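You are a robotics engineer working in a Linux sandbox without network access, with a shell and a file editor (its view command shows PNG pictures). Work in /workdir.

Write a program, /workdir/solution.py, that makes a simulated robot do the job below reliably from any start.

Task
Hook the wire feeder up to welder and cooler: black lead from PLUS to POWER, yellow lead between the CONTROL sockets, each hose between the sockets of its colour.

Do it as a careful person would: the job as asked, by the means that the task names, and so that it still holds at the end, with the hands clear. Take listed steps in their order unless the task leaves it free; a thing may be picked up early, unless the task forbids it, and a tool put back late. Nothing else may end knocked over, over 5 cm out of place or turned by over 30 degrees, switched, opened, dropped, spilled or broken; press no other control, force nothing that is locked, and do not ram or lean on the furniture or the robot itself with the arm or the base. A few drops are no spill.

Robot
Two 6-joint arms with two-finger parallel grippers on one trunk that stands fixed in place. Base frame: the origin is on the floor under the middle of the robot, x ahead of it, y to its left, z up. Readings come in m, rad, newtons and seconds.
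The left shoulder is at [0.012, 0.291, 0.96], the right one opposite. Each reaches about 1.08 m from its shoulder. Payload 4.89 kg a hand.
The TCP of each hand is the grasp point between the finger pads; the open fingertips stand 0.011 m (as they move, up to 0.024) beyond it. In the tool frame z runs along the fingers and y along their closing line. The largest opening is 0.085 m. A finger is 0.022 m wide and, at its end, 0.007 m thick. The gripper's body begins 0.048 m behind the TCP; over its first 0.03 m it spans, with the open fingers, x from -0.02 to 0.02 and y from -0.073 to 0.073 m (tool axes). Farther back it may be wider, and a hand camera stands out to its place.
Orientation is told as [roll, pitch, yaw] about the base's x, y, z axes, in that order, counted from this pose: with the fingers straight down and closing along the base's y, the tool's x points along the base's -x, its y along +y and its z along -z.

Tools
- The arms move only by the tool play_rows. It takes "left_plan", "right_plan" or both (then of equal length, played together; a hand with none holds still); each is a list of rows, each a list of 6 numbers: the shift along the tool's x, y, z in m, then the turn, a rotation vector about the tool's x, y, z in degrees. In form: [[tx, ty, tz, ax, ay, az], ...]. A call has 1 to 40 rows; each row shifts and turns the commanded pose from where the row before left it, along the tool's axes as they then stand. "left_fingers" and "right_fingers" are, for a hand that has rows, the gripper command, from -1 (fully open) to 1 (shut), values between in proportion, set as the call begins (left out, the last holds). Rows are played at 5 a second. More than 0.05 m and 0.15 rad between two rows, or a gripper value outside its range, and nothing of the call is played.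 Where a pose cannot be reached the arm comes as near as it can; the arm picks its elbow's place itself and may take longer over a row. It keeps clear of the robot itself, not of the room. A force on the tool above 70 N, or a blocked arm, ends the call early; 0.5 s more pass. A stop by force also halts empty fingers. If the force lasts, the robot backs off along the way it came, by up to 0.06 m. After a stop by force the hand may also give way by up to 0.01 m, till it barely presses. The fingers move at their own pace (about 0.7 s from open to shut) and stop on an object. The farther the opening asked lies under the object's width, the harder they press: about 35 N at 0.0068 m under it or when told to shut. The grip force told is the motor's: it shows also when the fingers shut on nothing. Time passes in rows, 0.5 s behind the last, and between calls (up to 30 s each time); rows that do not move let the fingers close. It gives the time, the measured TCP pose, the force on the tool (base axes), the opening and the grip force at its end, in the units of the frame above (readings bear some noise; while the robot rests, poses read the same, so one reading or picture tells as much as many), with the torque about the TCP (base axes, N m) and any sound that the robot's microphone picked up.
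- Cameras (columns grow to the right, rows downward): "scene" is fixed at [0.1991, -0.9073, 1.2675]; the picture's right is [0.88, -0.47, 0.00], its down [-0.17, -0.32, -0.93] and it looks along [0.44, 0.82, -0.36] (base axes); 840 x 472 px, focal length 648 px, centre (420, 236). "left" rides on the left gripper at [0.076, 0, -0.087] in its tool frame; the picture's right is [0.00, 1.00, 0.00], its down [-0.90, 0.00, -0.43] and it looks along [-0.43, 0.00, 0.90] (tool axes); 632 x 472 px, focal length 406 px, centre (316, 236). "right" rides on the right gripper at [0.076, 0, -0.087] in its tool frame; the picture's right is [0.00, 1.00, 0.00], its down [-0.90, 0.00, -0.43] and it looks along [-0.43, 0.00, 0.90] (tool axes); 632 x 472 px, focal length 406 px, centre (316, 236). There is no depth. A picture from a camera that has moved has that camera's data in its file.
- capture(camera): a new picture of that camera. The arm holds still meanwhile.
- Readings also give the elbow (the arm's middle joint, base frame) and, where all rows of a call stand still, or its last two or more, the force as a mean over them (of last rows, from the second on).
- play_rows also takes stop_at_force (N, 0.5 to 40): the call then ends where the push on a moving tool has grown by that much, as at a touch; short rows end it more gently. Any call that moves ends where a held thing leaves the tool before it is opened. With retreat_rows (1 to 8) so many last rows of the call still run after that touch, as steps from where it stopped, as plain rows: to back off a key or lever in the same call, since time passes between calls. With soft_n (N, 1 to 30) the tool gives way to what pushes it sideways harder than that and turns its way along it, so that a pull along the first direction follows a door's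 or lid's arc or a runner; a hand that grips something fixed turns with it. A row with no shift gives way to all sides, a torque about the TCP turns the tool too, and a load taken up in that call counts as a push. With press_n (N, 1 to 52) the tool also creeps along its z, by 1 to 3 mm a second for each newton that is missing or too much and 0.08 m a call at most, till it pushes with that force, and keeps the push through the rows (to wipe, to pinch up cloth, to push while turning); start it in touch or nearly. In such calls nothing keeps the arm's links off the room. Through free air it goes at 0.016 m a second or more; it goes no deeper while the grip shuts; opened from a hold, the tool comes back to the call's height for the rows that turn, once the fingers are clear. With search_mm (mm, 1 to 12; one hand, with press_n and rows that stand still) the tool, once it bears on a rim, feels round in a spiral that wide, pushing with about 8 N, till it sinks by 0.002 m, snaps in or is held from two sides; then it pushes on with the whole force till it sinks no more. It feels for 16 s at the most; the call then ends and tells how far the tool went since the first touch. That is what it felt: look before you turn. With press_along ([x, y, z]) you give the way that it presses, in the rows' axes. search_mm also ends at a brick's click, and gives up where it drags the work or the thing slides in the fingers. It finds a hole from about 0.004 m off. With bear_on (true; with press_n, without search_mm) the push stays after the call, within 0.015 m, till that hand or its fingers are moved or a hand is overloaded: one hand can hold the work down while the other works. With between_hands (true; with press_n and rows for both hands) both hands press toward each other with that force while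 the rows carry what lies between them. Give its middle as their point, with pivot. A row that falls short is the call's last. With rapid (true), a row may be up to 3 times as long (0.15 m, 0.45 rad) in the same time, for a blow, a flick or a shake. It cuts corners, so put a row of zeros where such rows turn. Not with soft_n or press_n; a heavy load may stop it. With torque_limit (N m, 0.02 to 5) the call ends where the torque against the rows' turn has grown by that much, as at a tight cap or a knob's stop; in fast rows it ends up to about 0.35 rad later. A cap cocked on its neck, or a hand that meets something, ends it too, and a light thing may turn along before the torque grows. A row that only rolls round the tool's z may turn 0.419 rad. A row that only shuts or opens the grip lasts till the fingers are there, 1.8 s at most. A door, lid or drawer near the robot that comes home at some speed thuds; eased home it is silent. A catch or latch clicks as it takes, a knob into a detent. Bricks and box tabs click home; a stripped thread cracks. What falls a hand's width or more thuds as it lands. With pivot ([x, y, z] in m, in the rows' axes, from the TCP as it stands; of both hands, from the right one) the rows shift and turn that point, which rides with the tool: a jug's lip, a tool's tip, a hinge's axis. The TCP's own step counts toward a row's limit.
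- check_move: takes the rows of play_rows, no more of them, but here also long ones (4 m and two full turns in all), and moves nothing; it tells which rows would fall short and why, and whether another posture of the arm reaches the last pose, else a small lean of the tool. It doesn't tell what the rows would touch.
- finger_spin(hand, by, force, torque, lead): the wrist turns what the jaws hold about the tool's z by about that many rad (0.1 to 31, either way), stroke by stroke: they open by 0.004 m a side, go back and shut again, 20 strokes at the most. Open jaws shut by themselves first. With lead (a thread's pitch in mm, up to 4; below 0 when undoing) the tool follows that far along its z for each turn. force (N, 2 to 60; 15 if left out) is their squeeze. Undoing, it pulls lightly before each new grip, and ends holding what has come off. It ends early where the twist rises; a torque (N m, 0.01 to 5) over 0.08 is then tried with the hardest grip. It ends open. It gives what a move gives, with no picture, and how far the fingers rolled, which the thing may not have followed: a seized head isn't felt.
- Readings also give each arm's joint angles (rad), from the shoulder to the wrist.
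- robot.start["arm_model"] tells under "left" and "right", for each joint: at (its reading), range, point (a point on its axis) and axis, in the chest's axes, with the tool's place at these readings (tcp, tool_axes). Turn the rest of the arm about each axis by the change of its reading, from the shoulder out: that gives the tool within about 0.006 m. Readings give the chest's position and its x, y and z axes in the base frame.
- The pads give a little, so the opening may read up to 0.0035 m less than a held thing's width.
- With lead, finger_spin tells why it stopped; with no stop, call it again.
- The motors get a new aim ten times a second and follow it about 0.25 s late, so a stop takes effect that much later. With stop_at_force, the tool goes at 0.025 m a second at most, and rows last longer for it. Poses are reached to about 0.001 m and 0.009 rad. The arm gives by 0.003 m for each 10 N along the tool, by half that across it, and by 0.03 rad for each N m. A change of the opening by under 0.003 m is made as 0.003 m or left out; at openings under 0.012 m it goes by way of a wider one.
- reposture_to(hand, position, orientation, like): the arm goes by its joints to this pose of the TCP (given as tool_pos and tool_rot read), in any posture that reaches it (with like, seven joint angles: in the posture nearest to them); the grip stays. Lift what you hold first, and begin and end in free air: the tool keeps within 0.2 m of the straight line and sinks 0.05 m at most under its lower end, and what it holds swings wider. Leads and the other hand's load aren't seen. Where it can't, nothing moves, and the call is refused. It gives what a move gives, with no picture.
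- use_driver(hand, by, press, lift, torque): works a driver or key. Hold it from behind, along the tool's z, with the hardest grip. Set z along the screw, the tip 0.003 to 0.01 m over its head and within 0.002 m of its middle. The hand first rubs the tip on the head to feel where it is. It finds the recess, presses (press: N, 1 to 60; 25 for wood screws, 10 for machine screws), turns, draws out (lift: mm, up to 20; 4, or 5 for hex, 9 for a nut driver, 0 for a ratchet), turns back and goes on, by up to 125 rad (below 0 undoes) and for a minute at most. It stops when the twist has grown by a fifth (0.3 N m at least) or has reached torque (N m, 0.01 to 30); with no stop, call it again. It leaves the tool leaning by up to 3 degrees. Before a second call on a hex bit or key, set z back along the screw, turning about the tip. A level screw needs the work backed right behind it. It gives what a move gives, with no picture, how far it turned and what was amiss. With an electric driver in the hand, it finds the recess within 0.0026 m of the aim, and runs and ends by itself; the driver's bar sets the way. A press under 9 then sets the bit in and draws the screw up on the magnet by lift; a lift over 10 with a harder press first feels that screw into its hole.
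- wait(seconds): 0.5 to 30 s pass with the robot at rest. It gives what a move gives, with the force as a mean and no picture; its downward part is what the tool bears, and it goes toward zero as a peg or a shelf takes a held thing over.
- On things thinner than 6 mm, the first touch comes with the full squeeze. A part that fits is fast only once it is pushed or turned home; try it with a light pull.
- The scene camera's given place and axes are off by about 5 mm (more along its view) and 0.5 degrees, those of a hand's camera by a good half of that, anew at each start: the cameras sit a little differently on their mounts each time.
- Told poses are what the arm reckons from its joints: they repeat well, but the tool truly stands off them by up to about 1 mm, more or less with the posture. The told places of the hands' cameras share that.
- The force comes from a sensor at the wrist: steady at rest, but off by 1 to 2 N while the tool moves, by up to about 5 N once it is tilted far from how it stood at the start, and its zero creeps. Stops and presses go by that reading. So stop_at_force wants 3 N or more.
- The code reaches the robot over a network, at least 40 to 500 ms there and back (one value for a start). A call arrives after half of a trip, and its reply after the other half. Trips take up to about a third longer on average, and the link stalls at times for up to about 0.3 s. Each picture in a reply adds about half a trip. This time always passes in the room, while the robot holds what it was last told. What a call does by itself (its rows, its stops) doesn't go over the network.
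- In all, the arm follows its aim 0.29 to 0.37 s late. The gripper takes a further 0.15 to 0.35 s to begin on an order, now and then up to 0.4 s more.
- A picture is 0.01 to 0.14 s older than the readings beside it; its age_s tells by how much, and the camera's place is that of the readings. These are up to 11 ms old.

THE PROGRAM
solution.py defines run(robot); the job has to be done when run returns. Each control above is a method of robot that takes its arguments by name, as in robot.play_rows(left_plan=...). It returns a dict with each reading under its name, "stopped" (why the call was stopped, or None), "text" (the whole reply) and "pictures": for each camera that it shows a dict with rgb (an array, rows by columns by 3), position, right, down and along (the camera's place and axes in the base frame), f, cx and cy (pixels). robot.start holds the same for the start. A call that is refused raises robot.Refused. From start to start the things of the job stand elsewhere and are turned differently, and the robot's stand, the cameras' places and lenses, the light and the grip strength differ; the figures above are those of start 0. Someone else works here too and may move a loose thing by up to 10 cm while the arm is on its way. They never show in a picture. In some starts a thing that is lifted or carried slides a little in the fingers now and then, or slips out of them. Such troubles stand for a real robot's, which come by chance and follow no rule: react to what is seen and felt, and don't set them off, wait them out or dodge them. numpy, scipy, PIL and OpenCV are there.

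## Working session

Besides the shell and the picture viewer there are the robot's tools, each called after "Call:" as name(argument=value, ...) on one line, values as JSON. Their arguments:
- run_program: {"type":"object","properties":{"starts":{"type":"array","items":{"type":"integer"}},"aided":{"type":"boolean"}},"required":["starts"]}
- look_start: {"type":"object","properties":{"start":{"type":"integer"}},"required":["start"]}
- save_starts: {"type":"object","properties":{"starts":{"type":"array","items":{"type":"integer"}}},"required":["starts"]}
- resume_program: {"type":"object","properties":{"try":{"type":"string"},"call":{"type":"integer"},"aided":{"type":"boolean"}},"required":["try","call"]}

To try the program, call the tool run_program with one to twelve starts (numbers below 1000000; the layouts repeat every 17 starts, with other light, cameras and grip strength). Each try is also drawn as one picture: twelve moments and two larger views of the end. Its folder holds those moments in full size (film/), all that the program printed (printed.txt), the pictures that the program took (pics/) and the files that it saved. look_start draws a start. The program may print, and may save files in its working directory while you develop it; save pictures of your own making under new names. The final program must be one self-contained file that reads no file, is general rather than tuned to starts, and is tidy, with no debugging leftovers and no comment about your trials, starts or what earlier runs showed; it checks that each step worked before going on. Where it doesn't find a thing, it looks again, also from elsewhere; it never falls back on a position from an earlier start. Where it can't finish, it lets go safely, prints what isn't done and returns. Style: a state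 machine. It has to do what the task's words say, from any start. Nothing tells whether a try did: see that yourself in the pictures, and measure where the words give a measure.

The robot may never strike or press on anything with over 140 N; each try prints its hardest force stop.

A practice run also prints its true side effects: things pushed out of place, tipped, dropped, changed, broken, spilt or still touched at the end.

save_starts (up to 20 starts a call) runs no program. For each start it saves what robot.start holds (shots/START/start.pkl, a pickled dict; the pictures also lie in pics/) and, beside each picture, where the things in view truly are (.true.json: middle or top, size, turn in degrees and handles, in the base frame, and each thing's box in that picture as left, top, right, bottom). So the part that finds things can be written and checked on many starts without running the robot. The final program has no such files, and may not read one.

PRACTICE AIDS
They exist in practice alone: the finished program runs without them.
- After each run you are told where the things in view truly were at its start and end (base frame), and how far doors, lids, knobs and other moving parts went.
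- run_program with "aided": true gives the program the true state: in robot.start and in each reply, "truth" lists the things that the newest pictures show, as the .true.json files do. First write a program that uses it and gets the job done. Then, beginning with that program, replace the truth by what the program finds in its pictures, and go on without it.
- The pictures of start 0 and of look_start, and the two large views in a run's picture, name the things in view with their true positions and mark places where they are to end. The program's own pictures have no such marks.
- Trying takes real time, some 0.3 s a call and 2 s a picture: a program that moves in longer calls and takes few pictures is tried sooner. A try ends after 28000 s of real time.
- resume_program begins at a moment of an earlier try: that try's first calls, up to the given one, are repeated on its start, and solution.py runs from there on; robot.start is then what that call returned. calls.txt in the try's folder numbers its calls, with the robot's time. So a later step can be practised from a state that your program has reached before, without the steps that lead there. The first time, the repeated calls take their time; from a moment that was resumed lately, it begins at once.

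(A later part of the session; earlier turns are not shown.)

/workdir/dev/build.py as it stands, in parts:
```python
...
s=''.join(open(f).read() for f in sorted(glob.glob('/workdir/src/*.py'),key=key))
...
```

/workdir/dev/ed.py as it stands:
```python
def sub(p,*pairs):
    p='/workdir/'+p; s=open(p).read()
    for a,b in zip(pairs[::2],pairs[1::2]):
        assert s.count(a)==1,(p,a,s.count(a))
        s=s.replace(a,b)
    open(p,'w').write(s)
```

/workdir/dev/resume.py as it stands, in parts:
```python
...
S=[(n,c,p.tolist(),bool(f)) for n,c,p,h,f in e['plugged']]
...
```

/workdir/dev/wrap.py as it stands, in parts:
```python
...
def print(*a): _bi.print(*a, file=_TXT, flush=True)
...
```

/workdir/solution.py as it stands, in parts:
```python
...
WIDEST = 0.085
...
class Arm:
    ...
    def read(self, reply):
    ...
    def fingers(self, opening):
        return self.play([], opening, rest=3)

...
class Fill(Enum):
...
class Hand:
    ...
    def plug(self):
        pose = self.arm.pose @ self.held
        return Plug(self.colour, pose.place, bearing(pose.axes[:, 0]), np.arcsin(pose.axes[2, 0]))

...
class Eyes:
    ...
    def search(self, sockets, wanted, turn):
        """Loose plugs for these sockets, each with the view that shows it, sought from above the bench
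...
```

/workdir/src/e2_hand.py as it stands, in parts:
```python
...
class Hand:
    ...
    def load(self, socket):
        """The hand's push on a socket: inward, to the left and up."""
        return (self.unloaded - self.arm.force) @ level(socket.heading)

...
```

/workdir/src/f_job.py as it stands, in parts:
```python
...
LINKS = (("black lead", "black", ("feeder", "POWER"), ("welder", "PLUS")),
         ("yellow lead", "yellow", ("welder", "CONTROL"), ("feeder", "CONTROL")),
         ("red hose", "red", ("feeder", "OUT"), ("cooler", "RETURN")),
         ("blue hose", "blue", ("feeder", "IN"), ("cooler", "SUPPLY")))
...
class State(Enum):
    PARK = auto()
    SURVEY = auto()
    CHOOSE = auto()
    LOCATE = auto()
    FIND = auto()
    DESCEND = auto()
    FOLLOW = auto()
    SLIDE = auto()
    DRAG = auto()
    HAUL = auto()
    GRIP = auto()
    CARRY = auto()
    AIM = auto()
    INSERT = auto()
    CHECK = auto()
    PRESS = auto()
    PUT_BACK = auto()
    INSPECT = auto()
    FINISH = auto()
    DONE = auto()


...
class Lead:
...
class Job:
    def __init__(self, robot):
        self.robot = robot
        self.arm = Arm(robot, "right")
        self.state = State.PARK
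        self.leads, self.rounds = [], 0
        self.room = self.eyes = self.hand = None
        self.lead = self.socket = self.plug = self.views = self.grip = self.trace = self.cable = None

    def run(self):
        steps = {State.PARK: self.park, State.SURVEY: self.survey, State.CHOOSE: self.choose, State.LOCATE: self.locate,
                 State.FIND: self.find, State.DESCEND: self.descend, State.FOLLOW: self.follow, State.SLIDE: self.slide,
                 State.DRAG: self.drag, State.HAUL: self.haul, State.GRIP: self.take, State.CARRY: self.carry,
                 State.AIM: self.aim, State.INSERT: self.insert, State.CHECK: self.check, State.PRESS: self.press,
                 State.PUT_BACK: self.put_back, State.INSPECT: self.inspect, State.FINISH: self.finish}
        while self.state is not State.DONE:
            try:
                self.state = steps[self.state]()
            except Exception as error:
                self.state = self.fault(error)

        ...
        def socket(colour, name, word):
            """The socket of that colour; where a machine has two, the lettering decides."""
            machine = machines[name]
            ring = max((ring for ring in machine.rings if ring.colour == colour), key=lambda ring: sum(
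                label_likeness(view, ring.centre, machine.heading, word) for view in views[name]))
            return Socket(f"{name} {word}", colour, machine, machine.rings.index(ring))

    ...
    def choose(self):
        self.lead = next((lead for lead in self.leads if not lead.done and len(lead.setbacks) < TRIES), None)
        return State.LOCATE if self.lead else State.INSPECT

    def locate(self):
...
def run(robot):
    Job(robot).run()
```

```bash
cd /workdir && cat src/d_arm.py src/e_room.py; cat dev/summ.sh; cat dev/build.py
```

```text
# ---------------------------------------------------------------- the arm

WIDEST = 0.085
PAD = 0.011                   # half the width of a finger
LEAN = 18 * DEG               # keeps the gripper's body off the machines' upper faces
CAMERA = np.array([0.076, 0.0, -0.087])
CAMERA_DIP = 64.6 * DEG       # below the horizon, with the fingers straight down


def fingertip(opening):
    """How far the fingertips stand beyond the TCP."""
    return np.interp(opening, [0.016, 0.025, 0.035, 0.05, WIDEST], [0.0233, 0.0229, 0.022, 0.02, 0.011])


def lowest(opening, lean):
    """How far the lowest corner of a finger lies under the TCP."""
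    return fingertip(opening) * np.cos(lean) + PAD * abs(np.sin(lean))


def hand_points(opening):
    """Points on the outside of the hand, its camera and the wrist, in the tool's axes."""
    tip, half = fingertip(opening), opening / 2
    sides = np.array([-1, 0, 1])
    heights, thick, wide = zip((-0.095, 0.02, 0.066), (-0.075, 0.02, 0.074), (-0.062, 0.02, 0.074),
                               (tip - 0.051, 0.02, half + 0.033), (tip - 0.037, 0.014, half + 0.014),
                               (tip - 0.02, PAD, half + 0.011), (tip, PAD, half + 0.008))
    fingers = [grid(np.linspace(-1, 1, 5) * np.interp(z, heights, thick), sides * np.interp(z, heights, wide), [z])
               for z in np.linspace(heights[0], tip, 25)]
    front = grid([-0.053], np.linspace(-0.03, 0.03, 5), [-0.087, -0.105, -0.124])
    camera = grid([0.066, 0.098], np.linspace(-0.047, 0.047, 5), [-0.086, -0.118])
    wrist = [np.column_stack([CIRCLE[::3] * radius, np.full(20, z)]) for radius, z in (
        (0.038, -0.075), (0.038, -0.11), (0.042, -0.14), (0.05, -0.17), (0.06, -0.2), (0.07, -0.24), (0.07, -0.3))]
    return np.concatenate(fingers + [front, camera] + wrist)


class Arm:
    """One arm: its last readings, its moves and its reach."""

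    def __init__(self, robot, side):
        self.robot, self.side = robot, side
        self.model = {key: np.array(value) for key, value in robot.start["arm_model"][side].items()}
        self.chest = Pose(np.array(robot.start["chest position"]), np.array(robot.start["chest axes"]).T)
        self.snaps = 0        # how often a latch has been heard
        self.read(robot.start)

    def read(self, reply):
        def reading(name):
            return np.array(reply[f"{self.side}_{name}"], float)

        axes = Rotation.from_euler("xyz", reading("tool_rot")).as_matrix() @ FINGERS_DOWN
        self.pose = Pose(reading("tool_pos"), axes)
        self.force = reading("mean force" if f"{self.side}_mean force" in reply else "force")
        self.opening = float(reading("opening"))
        self.joints = reading("joint angles")
        self.stopped = reply["stopped"]
        self.snaps += "snap" in str(reply.get("heard", ""))

    def play(self, poses, opening=None, rest=0, **options):
        """Plays one row for each pose and `rest` still rows. False where the call was stopped."""
        rows = [[*last.local(pose.place).tolist(), *(turn_between(last.axes, pose.axes) / DEG).tolist()]
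                for last, pose in zip([self.pose] + poses, poses)] + [[0.0] * 6] * rest
        if opening is not None:
            options[f"{self.side}_fingers"] = float(np.clip(1 - 2 * opening / WIDEST, -1, 1))
        for first in range(0, len(rows), 40):
            self.read(self.robot.play_rows(**{f"{self.side}_plan": rows[first:first + 40]}, **options))
            if self.stopped:
                return False
        return True

    def line(self, goal, stride, **options):
        """Goes straight to `goal`, by `stride` a row at most."""
        turn = length(goal.angles - self.pose.angles)
        count = int(np.ceil(max(length(goal.place - self.pose.place) / stride, turn / min(0.13, 6 * stride), 1)))
        return self.play([self.pose.toward(goal, (k + 1) / count) for k in range(count)], **options)

    def nudge(self, shift, stride=0.003, **options):
        return self.line(self.pose.shifted(shift), stride, **options)

    def settle(self, goal):
        """Takes out what is left between the measured pose and `goal`."""
        for _ in range(3):
            if length(goal.place - self.pose.place) > 0.0004 or length(turn_between(goal.axes, self.pose.axes)) > 0.006:
                self.line(goal, 0.005, rest=1)

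    def fingers(self, opening):
        return self.play([], opening, rest=3)

    def picture(self):
        return self.robot.capture(camera=self.side)["pictures"][self.side]

    def reaches(self, goal):
        """Whether the arm gets to `goal` from its posture, with its joints off their limits."""
        model, joints, goal = self.model, self.joints.copy(), self.chest.inverse @ goal
        twist = wrap(self.pose.angles[0]) - (self.chest @ goal).angles[0]
        joints[-1] += twist
        for _ in range(40):
            link, screws = Pose(np.zeros(3), np.eye(3)), []
            for point, axis, angle in zip(model["point"], model["axis"], joints - model["at"]):
                screws.append((link.points(point), link.axes @ axis))
                turned = spin(axis * angle)
                link = link @ Pose(point - turned @ point, turned)
            tool = link @ Pose(model["tcp"], model["tool_axes"].T)
            miss = np.r_[goal.place - tool.place, 0.3 * tool.axes @ turn_between(tool.axes, goal.axes)]
            if length(miss) < 0.001:
                spare = np.minimum(joints - model["range"][:, 0], model["range"][:, 1] - joints)
                return bool((spare[length(model["axis"]) > 0] > 0.2).all())
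            slopes = np.array([np.r_[np.cross(axis, tool.place - point), 0.3 * axis] for point, axis in screws])
            step = slopes @ np.linalg.solve(slopes.T @ slopes + 1e-4 * np.eye(6), miss)
            joints += step * min(1, 0.3 / abs(step).max())
        return False


class Room:
    """Knows where the bench and the machines are, and takes the hand round them."""

    def __init__(self, arm, machines):
        self.arm, self.machines = arm, machines
        self.load = np.zeros((0, 3))          # points of what the hand holds, in the tool's axes
        self.sockets = []
        self.update()

    def update(self):
        machines = self.machines.values()
        self.boxes = [box for machine in machines for box in machine.boxes]
        self.heading = bearing(sum(ahead(machine.heading) for machine in machines))
        self.bench_z = np.mean([machine.centre[2] for machine in machines]) - SOCKET_HEIGHT

    @property
    def plug_boxes(self):
        """The plugs that are in their sockets, each with the stiff start of its cable."""
        return [Box(socket.pose, (socket.shape.pin - end, -radius, -radius), (0, radius, radius))
                for socket in self.sockets if socket.fill is not Fill.EMPTY
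                for end, radius in ((socket.shape.length, socket.shape.radius),
                                    (socket.shape.length + 0.025, socket.shape.cable))]

    def gaps(self, poses, opening=None):
        """For each pose, the hand's distance from the machines and its height over the bench:
        of the hand as it is now, with its load, or else of the bare hand with that opening."""
        local = hand_points(opening) if opening else np.concatenate([hand_points(self.arm.opening), self.load])
        points = np.array([pose.points(local) for pose in poses])
        return np.min([box.distance(points).min(1) for box in self.boxes], 0), points[..., 2].min(1) - self.bench_z

    def allows(self, pose, margin, opening=None):
        return self.gaps([pose], opening)[0][0] >= margin and self.arm.reaches(pose)

    def within_stance(self, pose, turn):
        """As much of a turn about the vertical as keeps the hand facing the machines or along them."""
        stance = wrap(pose.angles[0] - self.heading)
        return np.clip(stance + wrap(turn), -100 * DEG, 100 * DEG) - stance

    def spares_plugs(self, pose, opening):
        """Whether the hand at `pose`, and on its way up from there, keeps off the seated plugs."""
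        way = np.concatenate([pose.backed(back).points(hand_points(opening)) for back in np.arange(0, 0.05, 0.005)])
        return all(box.distance(way).min() >= -0.002 for box in self.plug_boxes)

    def travel(self, goal, **options):
        """Takes the hand to `goal` by a way that keeps clear, more slowly where there is little room."""
        start, away = self.arm.pose, -ahead(self.heading)
        gaps, heights = self.gaps([start, goal])
        least_gap, least_height = min(0.02, gaps.min() - 0.002), min(0.065, heights.min() - 0.002)
        detours = [0.05 * away + 0.02 * UP, 0.1 * away + 0.04 * UP, 0.17 * away + 0.08 * UP, 0.1 * away + 0.25 * UP]
        routes = [[]] + [[start.shifted(d), goal.shifted(d)] for d in detours]
        for vias in routes:
            stops, poses = [start, *vias, goal], []
            for a, b in zip(stops, stops[1:]):
                count = int(np.ceil(max(length(b.place - a.place) / 0.006, length(b.angles - a.angles) / 0.025, 1)))
                poses += [a.toward(b, (k + 1) / count) for k in range(count)]
            gaps, heights = self.gaps(poses)
            if gaps.min() >= least_gap and heights.min() >= least_height and all(map(self.arm.reaches, vias)):
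                rows, k = [], 0
                while k < len(poses) - 1:
                    rows.append(poses[k])
                    k += int(np.clip(gaps[k:k + 10].min() / 0.01, 1, min(5, 1 + (len(poses) - k) // 3, k + 2)))
                return self.arm.play(rows + [goal], **options) and length(self.arm.pose.place - goal.place) < 0.01
        return False


def viewpoint(target, heading, dip, distance, lean):
    """The pose from which the camera sees `target` that far off, looking down by `dip`."""
    axes = facing(wrap(heading), lean)
    return Pose(target - distance * level(heading, -dip)[:, 0] - axes @ CAMERA, axes)


#!/bin/bash
# summ.sh run : setbacks and odd events of each start
for d in runs/$1_start*; do echo "-- ${d##*start}: $(grep -E '^(black|yellow|red|blue) (lead|hose):' $d/log.txt | sed -E 's/ (lead|hose):/:/; s/the plug had to be drawn out/drag/; s/not yet latched at/unlatched/' | tr '\n' ';')"; grep -hE "hooked|LEANT|left the tool|thud|Trace" $d/log.txt | cut -c1-140
tac $d/log.txt | grep "\] socket" | head -8 | awk '$5<-1.6 || $5>1.5 {print "   end:",$3,$4,$5,$7,$8}'; grep -h "\] locate" $d/log.txt | awk '$4>1.4 || $4=="None"'; done
import sys,re,glob
key=lambda f:f.split('/')[-1].replace('b2_','b~').replace('e2_','e~')
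s=''.join(open(f).read() for f in sorted(glob.glob('/workdir/src/*.py'),key=key))
open('/workdir/dev/lib.py','w').write(s)
if len(sys.argv)>1 and sys.argv[1]=='final':
    s=''.join(l for l in s.splitlines(True) if not re.match(r'\s+note\(',l))
else:
    states=re.findall(r'State\.\w+: self\.(\w+)',s)
    s+=f'\n_STATES={states}\n'+open('/workdir/dev/wrap.py').read()+'\n'+'\n'.join(sys.argv[1:])+'\n'
open('/workdir/solution.py','w').write(s)
compile(s,'solution.py','exec'); print(len(s.splitlines()),'lines')
```

```bash
cd /workdir && python3 dev/build.py final && python3 dev/lint.py solution.py; cat dev/rect.py | head -50; ls runs | tail -15; for s in 020_start59 023_start76 024_start93 024_start110; do echo $s; grep -E '^(black|yellow|red|blue) (lead|hose):|RESULT' runs/$s/log.txt; done
```

```text
1781 lines
undefined set()
once ['__matmul__']
stored never read set()
exec(open('dev/tools.py').read())
def rectified(e,scale=560,x=(-0.33,0.02),y=(0.27,-0.42)):
    v=bview(e); n,c,ce,h,_=[q for q in e['plugged'] if q[0]=='feeder IN'][0]
    row=Pose(np.r_[ce[:2],e['bench']+0.005],level(h))
    X,Y=np.meshgrid(np.arange(x[1],x[0],-1/scale),np.arange(y[0],y[1],-1/scale),indexing='ij')
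    px=v.project(row.points(np.stack([X,Y,0*X],-1))).astype(np.float32)
    im=cv2.remap(v.rgb.astype(np.uint8),px[...,0],px[...,1],cv2.INTER_LINEAR)
    for n,c,ce,h,_ in e['plugged']:
        p=row.local(ce); col={'red':(255,0,0),'blue':(0,80,255),'yellow':(255,255,0),'black':(255,255,255)}[c]
        cv2.circle(im,(int((y[0]-p[1])*scale),int((x[1]-p[0])*scale)),4,col,-1)
    return im
if __name__=='__main__':
    ims=[]
    runs={}
    for d in sorted(glob.glob('runs/02[034]_start*')): runs[int(d.split('start')[1])%17]=d[5:]
    for k in sorted(runs):
        L=load(runs[k]); e=[e for i,e in enumerate(L) if e['state']=='find' and e['colour']=='red'][0]
        im=rectified(e); cv2.putText(im,f'L{k}',(3,190),0,0.6,(0,255,0),2); ims.append(im)
    sheet(ims,4)
023_start83
024_start100
024_start109
024_start110
024_start112
024_start84
024_start92
024_start93
024_start94
024_start95
024_start96
024_start97
024_start98
025_start92
026_start92
020_start59
red hose: the plug had to be drawn out
blue hose: no place to take the cable
023_start76
red hose: the plug had to be drawn out
blue hose: the plug had to be drawn out
blue hose: the plug had to be drawn out
blue hose: the lead caught on something
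blue hose: the plug had to be drawn out
blue hose: not yet latched at cooler SUPPLY
024_start93
red hose: the plug had to be drawn out
blue hose: no place to take the cable
blue hose: no place to take the cable
blue hose: the lead caught on something
blue hose: no place to take the cable
blue hose: the plug had to be drawn out
024_start110
yellow lead: not yet latched at welder CONTROL
red hose: the plug had to be drawn out
blue hose: no place to take the cable
blue hose: the plug had to be drawn out
blue hose: nothing lies where a plug seemed to
blue hose: no place to take the cable
blue hose: the plug had to be drawn out
blue hose: the plug had to be drawn out
blue hose: no place to take the cable
blue hose: no place to take the cable
```

```bash
cd /workdir && cat dev/resume.py; cat dev/wrap.py | head -90; python3 dev/rect.py
```

```text
# resume.py run call [statement]: dev build that goes on from CHOOSE with what that run knew at that call
import pickle,sys,subprocess,numpy as np
L=pickle.load(open(f'/workdir/runs/{sys.argv[1]}/log.pkl','rb')); e=[e for e in L if e['n']<=int(sys.argv[2])][-1]
M={n:[(c,p.tolist(),float(h)) for c,p,h in r] for n,r in e['machines'].items()}
S=[(n,c,p.tolist(),bool(f)) for n,c,p,h,f in e['plugged']]
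code=f'''
_init0 = Job.__init__
def _init(j, robot):
    _init0(j, robot)
    M = {{n: Machine(MODELS[n], [Ring(c, np.array(p), h) for c, p, h in r]) for n, r in {M}.items()}}
    survey = Survey(); survey.mount = Pose(np.array({e['mount'][0].tolist()}), np.array({e['mount'][1].tolist()}))
    j.room = Room(j.arm, M); j.eyes, j.hand = Eyes(j.room, survey), Hand(j.room)
    S = []
    for n, c, p, f in {S}:
        m = M[n.split()[0]]
        S.append(Socket(n, c, m, int(np.argmin([length(r.centre - p) for r in m.rings])), Fill.HOME if f else Fill.EMPTY))
    j.leads = [Lead(l[0], S[2 * k:2 * k + 2], []) for k, l in enumerate(LINKS)]
    j.room.sockets = j.sockets; j.state = State.CHOOSE; _S['job'] = j
    {sys.argv[3] if len(sys.argv)>3 else 'pass'}
Job.__init__ = _init
'''
subprocess.run(['python3','/workdir/dev/build.py',code])

# ---- development wrapper (never part of the final file)
import pickle as _pickle, traceback as _tb, time as _time
np.set_printoptions(suppress=True, linewidth=200)
_LOG = []
import builtins as _bi
_TXT = open('log.txt', 'w')
def print(*a): _bi.print(*a, file=_TXT, flush=True)
_S = {'clock': 0, 'truth': [], 'state': '', 'job': None, 'set': []}
def _mm(x): return np.round(np.asarray(x) * 1e3, 1).tolist()
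def _true_plugs(colour=None):
    out = []
    for t in _S['truth'] or []:
        if 'plug' in t['name'] and (colour is None or t['name'].startswith(colour)):
            c = t['name'].split()[0]; h = (t['yaw'] + 90) * DEG; p = (t.get('tilt', 90) - 90) * DEG
            out.append(Plug(c, np.array(t['centre']) + level(h, p)[:, 0] * (SHAPES[c].length / 2 - SHAPES[c].grip), h, p))
    return out
def _vs(p):
    T = _true_plugs(p.colour)
    if not T: return ''
    t = min(T, key=lambda t: length(t.middle - p.middle))
    return f"err {_mm(t.pose.local(p.middle))} h {wrap(p.heading - t.heading) / DEG:.1f} p {t.pitch / DEG:.1f}"
class _Proxy:
    def __init__(s, r): s.r = r; s.start = r.start; s.Refused = r.Refused; s.n = 0; _S['proxy'] = s
    def play_rows(s, **k):
        s.n += 1; rep = s.r.play_rows(**k); _S['clock'] = rep['clock']; _S['rep'] = rep
        if rep['stopped'] and k.get('stop_at_force', 99) > 5 or rep.get('heard') or 'leant' in rep['text'] or 'search_mm' in k:
            print(f"   [{s.n}] stop:", str(rep['stopped'])[:70], 'heard:', rep.get('heard'), 'LEANT' * ('leant' in rep['text']))
        return rep
    def capture(s, **k):
        s.n += 1; rep = s.r.capture(**k); _S['truth'] = rep.get('truth'); j = _S['job']
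        pic = dict(rep['pictures'][k['camera']]); pic['rgb'] = cv2.imencode('.png', np.ascontiguousarray(pic['rgb']))[1]
        m = j.eyes.survey.mount if j.eyes else Pose(np.zeros(3), np.eye(3)); held = j.hand and j.hand.held
        _LOG.append(dict(n=s.n, state=_S['state'], picture=pic, truth=rep.get('truth'), pose=(j.arm.pose.place, j.arm.pose.axes), opening=j.arm.opening,
            mount=(m.place, m.axes), colour=j.lead.sockets[0].colour if j.lead else None, held=(held.place, held.axes) if held else None,
            machines={n: [(r.colour, r.centre, r.heading) for r in m.rings] for n, m in j.room.machines.items()} if j.room else None,
            bench=j.room.bench_z if j.room else None, plugged=[(q.name, q.colour, q.centre, q.heading, q.fill is not Fill.EMPTY) for q in j.sockets]))
        return rep
    def __getattr__(s, name): return getattr(s.r, name)
def _fmt(x, j):
    if isinstance(x, Plug):
        if j.hand.held is not None:
            c = j.hand.plug; return f"sc {x.score:.2f} d {_mm(c.pose.local(x.middle))} dp {(x.pitch - c.pitch) / DEG:.1f} {_vs(x)}"
        m = min((q for q in j.sockets if q.colour == x.colour), key=lambda q: length(q.centre - x.middle))
        return f"{x.colour} sc {x.score:.2f} at {np.round(Pose(m.centre - SOCKET_HEIGHT * UP, level(m.heading)).local(x.middle) * 1e3).astype(int).tolist()} {m.name[0]}.{m.name.split()[1]} h {wrap(x.heading - m.heading) / DEG:.0f} p {x.pitch / DEG:.0f} {_vs(x)}"
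    if isinstance(x, Grip): return f"grip open {x.opening * 1e3:.0f} lean {x.pose.angles[1] / DEG:.0f} clutter {x.clutter:.2f}"
    if isinstance(x, np.ndarray): return str(np.round(x, 1).tolist())
    if isinstance(x, float): return f"{x * 1e3:.1f}"
    if isinstance(x, (list, tuple)): return '; '.join(_fmt(y, j) for y in x if not isinstance(y, View))
    if isinstance(x, Socket): return x.name
    return str(x)
def note(tag, *things): print(f"   [{_S['proxy'].n}] {tag}", *[_fmt(t, _S['job']) for t in things])
def _spy(cls, name, state=False):
    f = getattr(cls, name)
    def g(o, *a, **k):
        if state: _S['state'] = name
        r = f(o, *a, **k); j = _S['job']
        if state:
            if name not in ('choose', 'park'): print(f"[{_S['proxy'].n}] t={_S['clock']:.0f} {name} -> {r.name}")
            if name == 'survey' and j.room:
                m = j.eyes.survey.mount
                print('   mount', _mm(m.place), np.round(turn_between(np.eye(3), m.axes) / DEG, 2), 'bench', _mm(j.room.bench_z),
                      [(n, round(m.heading / DEG, 1), _mm([r.centre[2] - 0.785 for r in m.rings])) for n, m in j.room.machines.items()])
        elif name == 'setback': _S['set'].append(j.lead.name[:3] + ':' + j.state.name)
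        else: note(name, r)
        return r
    setattr(cls, name, g)
for _n in _STATES: _spy(Job, _n, True)
_spy(Eyes, 'search'); _spy(Job, 'pair_up'); _spy(Hand, 'plug_grip'); _spy(Job, 'setback')
_f0 = Job.fault
def _f1(j, e): print(_tb.format_exc()); _bi.print('FAULT', _tb.format_exc()[-500:]); return _f0(j, e)
Job.fault = _f1
def run(robot):
    j = Job(_Proxy(robot)); _S['job'] = j
    try: j.run()
    except Exception: print(_tb.format_exc()); _bi.print(_tb.format_exc()[-600:])
    _bi.print('RESULT', [q.name for q in j.sockets if q.fill is not Fill.HOME], ' '.join(_S['set']), 'rounds', j.rounds, 'clock', round(_S['clock']))
    _pickle.dump(_LOG, open('log.pkl', 'wb'))
```

View /workdir/view/a.png

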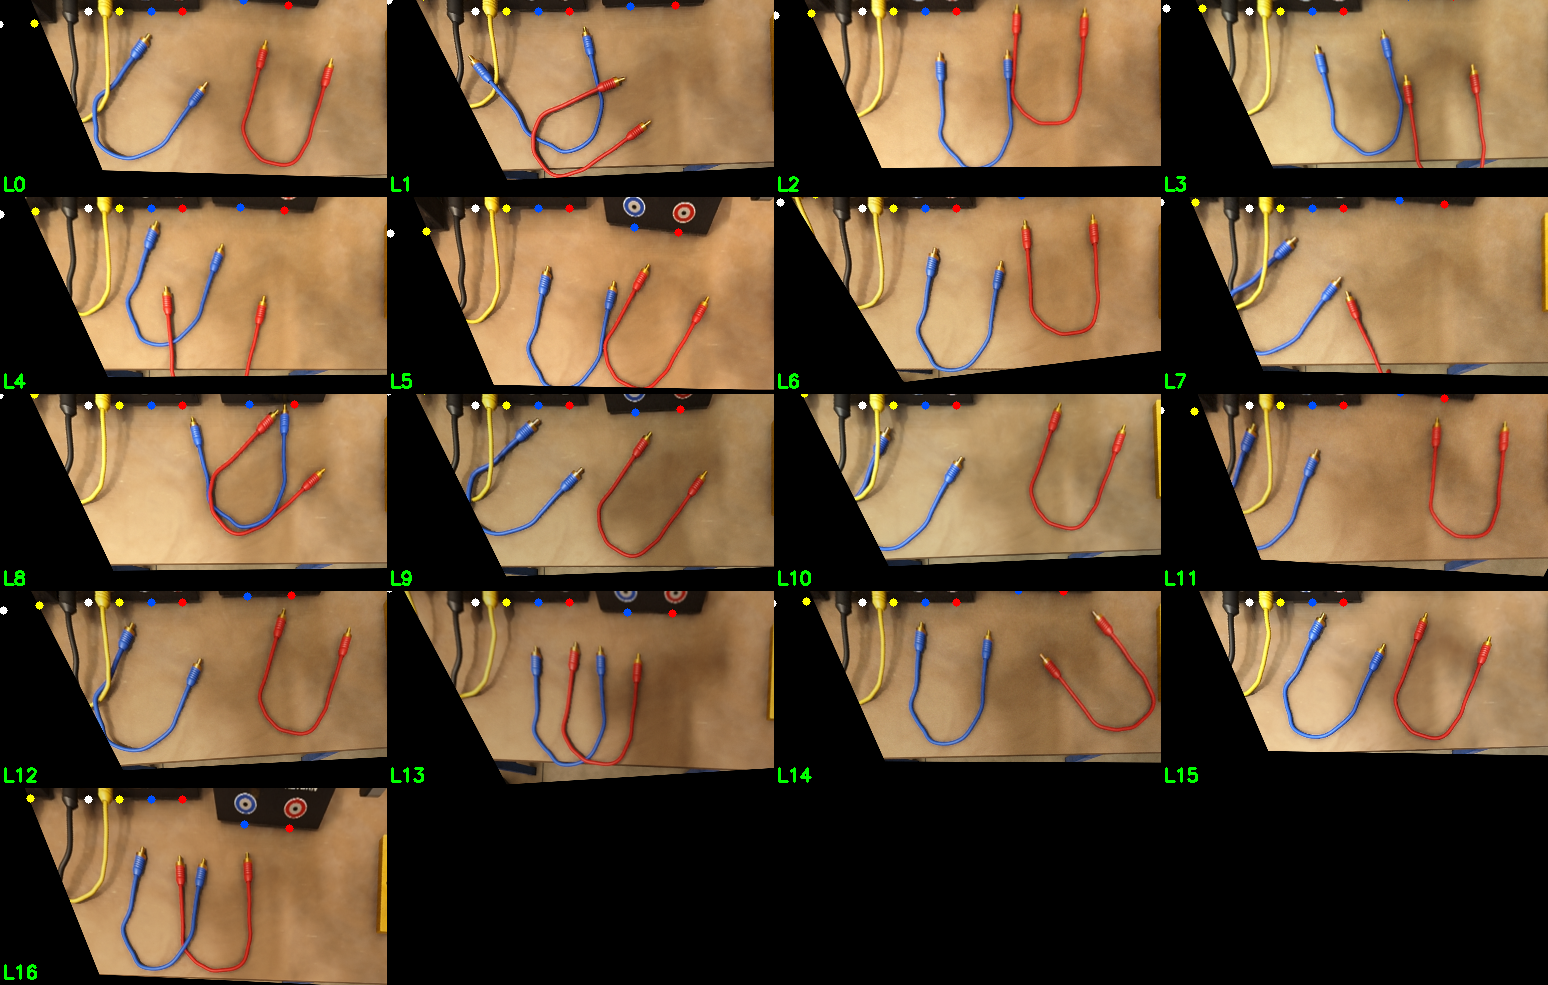

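```bash
cd /workdir && python3 - <<'E'
import pickle
for r in ('023_start76','024_start93','024_start110'):
    L=pickle.load(open(f'runs/{r}/log.pkl','rb'))
    print(r,[(e['n'],e['state']) for e in L if e['colour']=='red'][:3])
E
python3 - <<'E'
import pickle,subprocess
L=pickle.load(open('/workdir/runs/024_start110/log.pkl','rb'))
n=[e['n'] for e in L if e['colour']=='red'][0]
print(n)
subprocess.run(['python3','/workdir/dev/resume.py','024_start110',str(n),'j.leads[2], j.leads[3] = j.leads[3], j.leads[2]'])
E
```

```text
023_start76 [(191, 'locate'), (193, 'locate'), (195, 'find')]
024_start93 [(199, 'locate'), (201, 'locate'), (203, 'find')]
024_start110 [(217, 'locate'), (219, 'locate'), (221, 'find')]
1894 lines
217
```

Call:
resume_program(try="024_start110", call=217)

```text
start 110: the program ran to its end; ended at 858 s after 239 calls; force stops 0; side effects: none; picture: runs/027_start110/film.png
truly, at the start (base frame, m): black lead middle [0.354, -0.119, 0.745]; black plug middle [0.399, 0.0, 0.75], turned -49.0 degrees; black plug middle [0.478, -0.09, 0.75], turned -49.0 degrees; yellow lead middle [0.573, -0.205, 0.744]; yellow plug middle [0.562, -0.08, 0.749], turned -23.0 degrees; yellow plug middle [0.672, -0.127, 0.749], turned -23.0 degrees; blue hose middle [0.756, -0.344, 0.747]; blue plug middle [0.764, -0.209, 0.748], turned -32.0 degrees; blue plug middle [0.889, -0.306, 0.748], turned -47.0 degrees; red hose middle [0.747, -0.348, 0.747]; red plug middle [0.867, -0.287, 0.748], turned -89.0 degrees; red plug middle [0.851, -0.417, 0.748], turned -92.0 degrees; welder middle [0.655, 0.186, 0.891], turned -43.0 degrees; wire feeder middle [0.819, -0.003, 0.808], turned -45.0 degrees
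truly, at the end (base frame, m): black lead middle [0.521, -0.064, 0.773]; black plug middle [0.551, 0.073, 0.786], turned -42.0 degrees; black plug middle [0.65, -0.051, 0.786], turned -47.0 degrees; yellow lead middle [0.566, -0.101, 0.766]; yellow plug middle [0.599, 0.031, 0.785], turned -43.0 degrees; yellow plug middle [0.691, -0.089, 0.786], turned -46.0 degrees; blue hose middle [0.718, -0.265, 0.77]; blue plug middle [0.734, -0.127, 0.786], turned -45.0 degrees; blue plug middle [0.856, -0.252, 0.785], turned -46.0 degrees; red hose middle [0.768, -0.312, 0.774]; red plug middle [0.774, -0.167, 0.786], turned -44.0 degrees; red plug middle [0.913, -0.308, 0.786], turned -46.0 degrees; welder middle [0.655, 0.186, 0.891], turned -43.0 degrees; wire feeder middle [0.819, -0.003, 0.808], turned -45.0 degrees
RESULT [] red:DRAG rounds 1 clock 858
```

```bash
cd /workdir && cut -c1-170 runs/027_start110/log.txt | grep -v -E "push|locate|socket|hold|roll|touch|opening" | head -50; python3 - <<'E'
import pickle,subprocess
subprocess.run(['python3','/workdir/dev/resume.py','024_start93','199','j.leads[2], j.leads[3] = j.leads[3], j.leads[2]'])
E
```

```text
   [7] search blue sc 1.00 at [-54, -81, 8] f.IN h 13 p 0 ; blue sc 0.98 at [-34, -61, 8] c.SUPPLY h -2 p -0 
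   [7] pair_up feeder IN; blue sc 1.00 at [-54, -81, 8] f.IN h 13 p 0 
   [11] likeness 1.0 blue sc 1.00 at [-54, -80, 8] f.IN h 13 p -0 
   [11] plug_grip grip open 28 lean 18 clutter 0.00
[11] t=417 find -> DESCEND
[19] t=431 descend -> GRIP
[20] t=433 take -> CARRY
   [20] away 1.0 -168.0
[22] t=442 carry -> AIM
[28] t=451 aim -> INSERT
   [38] stop: None heard: snap 
[42] t=479 insert -> CHOOSE
   [49] search blue sc 1.00 at [-95, -7, 8] c.SUPPLY h -30 p 0 
   [49] pair_up cooler SUPPLY; blue sc 1.00 at [-95, -7, 8] c.SUPPLY h -30 p 0 
   [53] likeness 1.0 blue sc 1.00 at [-95, -7, 8] c.SUPPLY h -30 p 0 
   [53] plug_grip grip open 25 lean 28 clutter 0.02
[53] t=496 find -> DESCEND
[58] t=506 descend -> GRIP
[59] t=508 take -> CARRY
   [59] away 10.4 -125.0
[62] t=515 carry -> AIM
[68] t=525 aim -> INSERT
   [79] stop: None heard: snap 
[83] t=554 insert -> CHOOSE
   [90] search red sc 0.94 at [-49, 58, 8] c.RETURN h -56 p 0 ; red sc 0.91 at [-148, -9, 8] c.RETURN h -54 p 0 
   [90] pair_up feeder OUT; red sc 0.94 at [-49, 58, 8] c.RETURN h -56 p 0 
   [94] likeness 1.0 red sc 0.89 at [-49, 58, 8] c.RETURN h -55 p 0 
   [94] plug_grip None
[94] t=573 find -> FOLLOW
   [98] cable grip open 16 lean 6 clutter 0.02 63.2
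[106] t=593 follow -> DRAG
   [107] drag 1000.0 [-50.7, -141.1] [-70.0, 50.0, 0.0] 203.8
   [113] shed 70.5
red hose: the plug had to be drawn out
[114] t=619 drag -> CHOOSE
   [121] search red sc 0.98 at [-144, -10, 8] c.RETURN h -25 p 0 ; red sc 0.86 at [-94, -55, 8] f.OUT h -9 p -0 
   [121] pair_up feeder OUT; red sc 0.86 at [-94, -55, 8] f.OUT h -9 p -0 
   [125] likeness 1.0 red sc 0.89 at [-94, -56, 8] f.OUT h -7 p -0 
   [125] plug_grip grip open 28 lean 18 clutter 0.00
[125] t=636 find -> DESCEND
[133] t=650 descend -> GRIP
[134] t=651 take -> CARRY
   [134] away 7.2 68.2
[137] t=660 carry -> AIM
[143] t=669 aim -> INSERT
   [155] stop: None heard: snap 
[158] t=699 insert -> CHOOSE
   [165] search red sc 0.99 at [-134, 24, 8] c.RETURN h -47 p 0 
   [165] pair_up cooler RETURN; red sc 0.99 at [-134, 24, 8] c.RETURN h -47 p 0 
   [169] likeness 1.0 red sc 1.00 at [-134, 24, 8] c.RETURN h -47 p 0 
1894 lines
```

Call:
resume_program(try="024_start93", call=199)

```text
start 93: the program ran to its end; ended at 909 s after 264 calls; force stops 0; side effects: none; picture: runs/028_start93/film.png
truly, at the start (base frame, m): black lead middle [0.354, -0.119, 0.745]; black plug middle [0.399, 0.0, 0.75], turned -49.0 degrees; black plug middle [0.478, -0.09, 0.75], turned -49.0 degrees; yellow lead middle [0.573, -0.205, 0.744]; yellow plug middle [0.562, -0.08, 0.749], turned -23.0 degrees; yellow plug middle [0.672, -0.127, 0.749], turned -23.0 degrees; blue hose middle [0.756, -0.344, 0.747]; blue plug middle [0.763, -0.209, 0.748], turned -32.0 degrees; blue plug middle [0.889, -0.306, 0.748], turned -47.0 degrees; red hose middle [0.747, -0.348, 0.747]; red plug middle [0.867, -0.287, 0.748], turned -89.0 degrees; red plug middle [0.851, -0.417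, 0.748], turned -92.0 degrees; welder middle [0.655, 0.186, 0.891], turned -43.0 degrees; wire feeder middle [0.819, -0.004, 0.808], turned -45.0 degrees
truly, at the end (base frame, m): black lead middle [0.521, -0.065, 0.772]; black plug middle [0.551, 0.072, 0.785], turned -42.0 degrees; black plug middle [0.65, -0.051, 0.785], turned -47.0 degrees; yellow lead middle [0.566, -0.101, 0.764]; yellow plug middle [0.599, 0.031, 0.785], turned -43.0 degrees; yellow plug middle [0.691, -0.09, 0.785], turned -46.0 degrees; blue hose middle [0.718, -0.265, 0.77]; blue plug middle [0.734, -0.127, 0.786], turned -44.0 degrees; blue plug middle [0.857, -0.252, 0.786], turned -46.0 degrees; red hose middle [0.768, -0.312, 0.774]; red plug middle [0.773, -0.167, 0.786], turned -44.0 degrees; red plug middle [0.914, -0.308, 0.786], turned -46.0 degrees; welder middle [0.655, 0.186, 0.891], turned -43.0 degrees; wire feeder middle [0.819, -0.004, 0.808], turned -45.0 degrees
RESULT [] red:DRAG red:INSERT rounds 1 clock 909
```

```bash
cd /workdir && python3 - <<'E'
exec(open('dev/ed.py').read())
sub('src/f_job.py',
'''    CHOOSE = auto()
''','''    CHOOSE = auto()
    ORDER = auto()
''',
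'''        self.leads, self.rounds = [], 0
''','''        self.leads, self.ordered, self.rounds = [], False, 0
''',
'''        steps = {State.PARK: self.park, State.SURVEY: self.survey, State.CHOOSE: self.choose, State.LOCATE: self.locate,
                 State.FIND: self.find, State.DESCEND: self.descend, State.FOLLOW: self.follow, State.SLIDE: self.slide,
                 State.DRAG: self.drag, State.HAUL: self.haul, State.GRIP: self.take, State.CARRY: self.carry,
                 State.AIM: self.aim, State.INSERT: self.insert, State.CHECK: self.check, State.PRESS: self.press,
                 State.PUT_BACK: self.put_back, State.INSPECT: self.inspect, State.FINISH: self.finish}
''','''        steps = {State.PARK: self.park, State.SURVEY: self.survey, State.CHOOSE: self.choose, State.ORDER: self.order,
                 State.LOCATE: self.locate, State.FIND: self.find, State.DESCEND: self.descend,
                 State.FOLLOW: self.follow, State.SLIDE: self.slide, State.DRAG: self.drag, State.HAUL: self.haul,
                 State.GRIP: self.take, State.CARRY: self.carry, State.AIM: self.aim, State.INSERT: self.insert,
                 State.CHECK: self.check, State.PRESS: self.press, State.PUT_BACK: self.put_back,
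                 State.INSPECT: self.inspect, State.FINISH: self.finish}
''',
'''        return State.LOCATE if self.lead else State.INSPECT
''','''        if self.lead is self.leads[-2] and not self.ordered:
            return State.ORDER
        return State.LOCATE if self.lead else State.INSPECT

    def order(self):
        """Either hose may go first. The second does where the first would fence in both its plugs."""
        first, second = self.leads[-2:]
        near, far = (socket.centre for socket in first.sockets)
        self.ordered = True
        self.arm.fingers(WIDEST)
        if sum((plug.middle - near) @ (far - near) > 0 for plug, _ in self.eyes.search(second.sockets, 2, 0)) == 2:
            self.leads[-2:] = second, first
        return State.CHOOSE
''')
sub('dev/resume.py',
"j.leads = [Lead(l[0], S[2 * k:2 * k + 2], []) for k, l in enumerate(LINKS)]",
"j.leads = [Lead([l[0] for l in LINKS if l[1] == S[2 * k].colour][0], S[2 * k:2 * k + 2], []) for k in range(4)]; j.ordered = any(s.fill is Fill.HOME for s in S[4:])")
E
python3 dev/build.py final && python3 dev/lint.py solution.py; cat dev/haul_dbg.py; python3 dev/haul_dbg.py 024_start92 270 2
```

```text
1795 lines
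undefined set()
once ['__matmul__']
stored never read set()
# haul_dbg.py run call lead : resume build that hauls once, with scene pictures after each move
import subprocess,sys
stmt=f'''j.lead = j.leads[{sys.argv[3]}]; j.state = State.HAUL; Job.choose = lambda j: State.DONE
    _ld, _pl = Hand.lay_down, Arm.play
    def _play(a, *x, **k):
        r = _pl(a, *x, **k)
        if _S.get('film'): _S['n'] = _S.get('n', 0) + 1; cv2.imwrite(f"h{{_S['n']:02d}}.png", robot.r.capture(camera='scene')['pictures']['scene']['rgb'][..., ::-1]); print(_S['n'], a.pose.place, a.force, a.stopped)
        return r
    def _lay(h, *x): _S['film'] = 1; return _ld(h, *x)
    Arm.play, Hand.lay_down = _play, _lay'''
subprocess.run(['python3','/workdir/dev/resume.py',sys.argv[1],sys.argv[2],stmt])
1915 lines
```

Call:
resume_program(try="024_start92", call=270)

```text
start 92: the program ran to its end; ended at 607 s after 26 calls; force stops 0; side effects: none; picture: runs/029_start92/film.png
truly, at the start (base frame, m): black lead middle [0.488, -0.034, 0.746]; black plug middle [0.467, 0.092, 0.75], turned -19.0 degrees; black plug middle [0.581, 0.053, 0.75], turned -19.0 degrees; yellow lead middle [0.616, -0.258, 0.744]; yellow plug middle [0.648, -0.136, 0.749], turned -43.0 degrees; yellow plug middle [0.735, -0.219, 0.749], turned -43.0 degrees; blue hose middle [0.666, -0.255, 0.747]; blue plug middle [0.708, -0.134, 0.748], turned -46.0 degrees; blue plug middle [0.789, -0.222, 0.748], turned -47.0 degrees; red hose middle [0.66, -0.379, 0.75]; red plug middle [0.677, -0.254, 0.75], turned -39.0 degrees; red plug middle [0.778, -0.326, 0.748], turned -37.0 degrees; welder middle [0.69, 0.206, 0.891], turned -45.0 degrees; wire feeder middle [0.856, 0.023, 0.808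], turned -46.0 degrees
truly, at the end (base frame, m): black lead middle [0.557, -0.04, 0.766]; black plug middle [0.583, 0.095, 0.785], turned -44.0 degrees; black plug middle [0.686, -0.025, 0.785], turned -46.0 degrees; yellow lead middle [0.598, -0.077, 0.769]; yellow plug middle [0.63, 0.052, 0.785], turned -45.0 degrees; yellow plug middle [0.728, -0.063, 0.786], turned -46.0 degrees; blue hose middle [0.586, -0.172, 0.752]; blue plug middle [0.696, -0.109, 0.749], turned -88.0 degrees; blue plug middle [0.702, -0.218, 0.748], turned -83.0 degrees; red hose middle [0.719, -0.243, 0.777]; red plug middle [0.832, -0.275, 0.748], turned 104.0 degrees; red plug middle [0.809, -0.14, 0.787], turned 121.0 degrees; wire feeder middle [0.856, 0.023, 0.808], turned -46.0 degrees; water cooler middle [1.027, -0.137, 0.881], turned -50.0 degrees; yellow clamp bar middle [1.007, -0.463, 0.746], turned 45.0 degrees
RESULT ['cooler RETURN', 'feeder IN', 'cooler SUPPLY'] red:HAUL rounds 0 clock 606
```

```bash
cd /workdir && cut -c1-170 runs/029_start92/log.txt | head -30; cat dev/hs.py; python3 dev/hs.py 029_start92 380 60 740 440
```

```text
   [4] cable grip open 19 lean 6 clutter 0.00 [-261.4, -4.6, -19.7]
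   [11] touch True -0.8
   [13] opening 5.6
1 [ 0.6771 -0.259   0.7675] [-1.5  0.2  2.4] None
2 [ 0.6766 -0.2587  0.7664] [-0.35 -0.31  0.94] None
3 [ 0.6775 -0.2595  0.7783] [-0.4 -0.3 -0.3] None
4 [ 0.6776 -0.2597  0.7782] [-0.14 -0.28  0.1 ] None
   [20] shed 70.0
5 [ 0.6901 -0.2701  0.9264] [-0.6  0.3  0.1] None
red hose: the loose end had to be fetched back
[21] t=606 haul -> CHOOSE
import cv2,glob,sys,numpy as np
x0,y0,x1,y1=map(int,sys.argv[2:6]); ims=[cv2.imread(f)[y0:y1,x0:x1] for f in sorted(glob.glob(f'/workdir/runs/{sys.argv[1]}/h[0-9]*.png'))]
c=4
while len(ims)%c: ims.append(ims[0]*0)
cv2.imwrite('/workdir/view/a.png',np.vstack([np.hstack(ims[i:i+c]) for i in range(0,len(ims),c)]))
```

View /workdir/view/a.png

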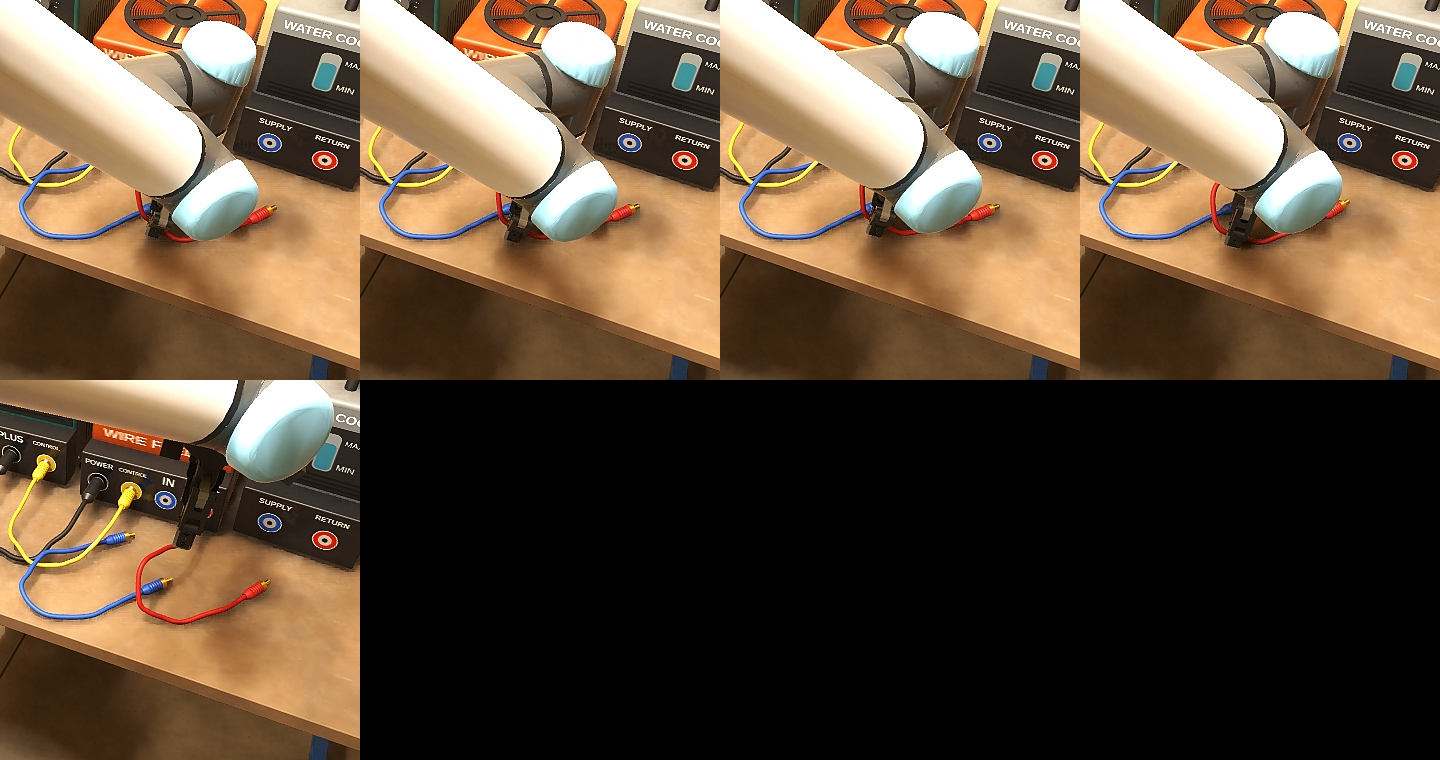

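```bash
cd /workdir && python3 dev/build.py && rm -rf dev/src_v030 && cp -r src dev/src_v030
```

```text
1893 lines
```

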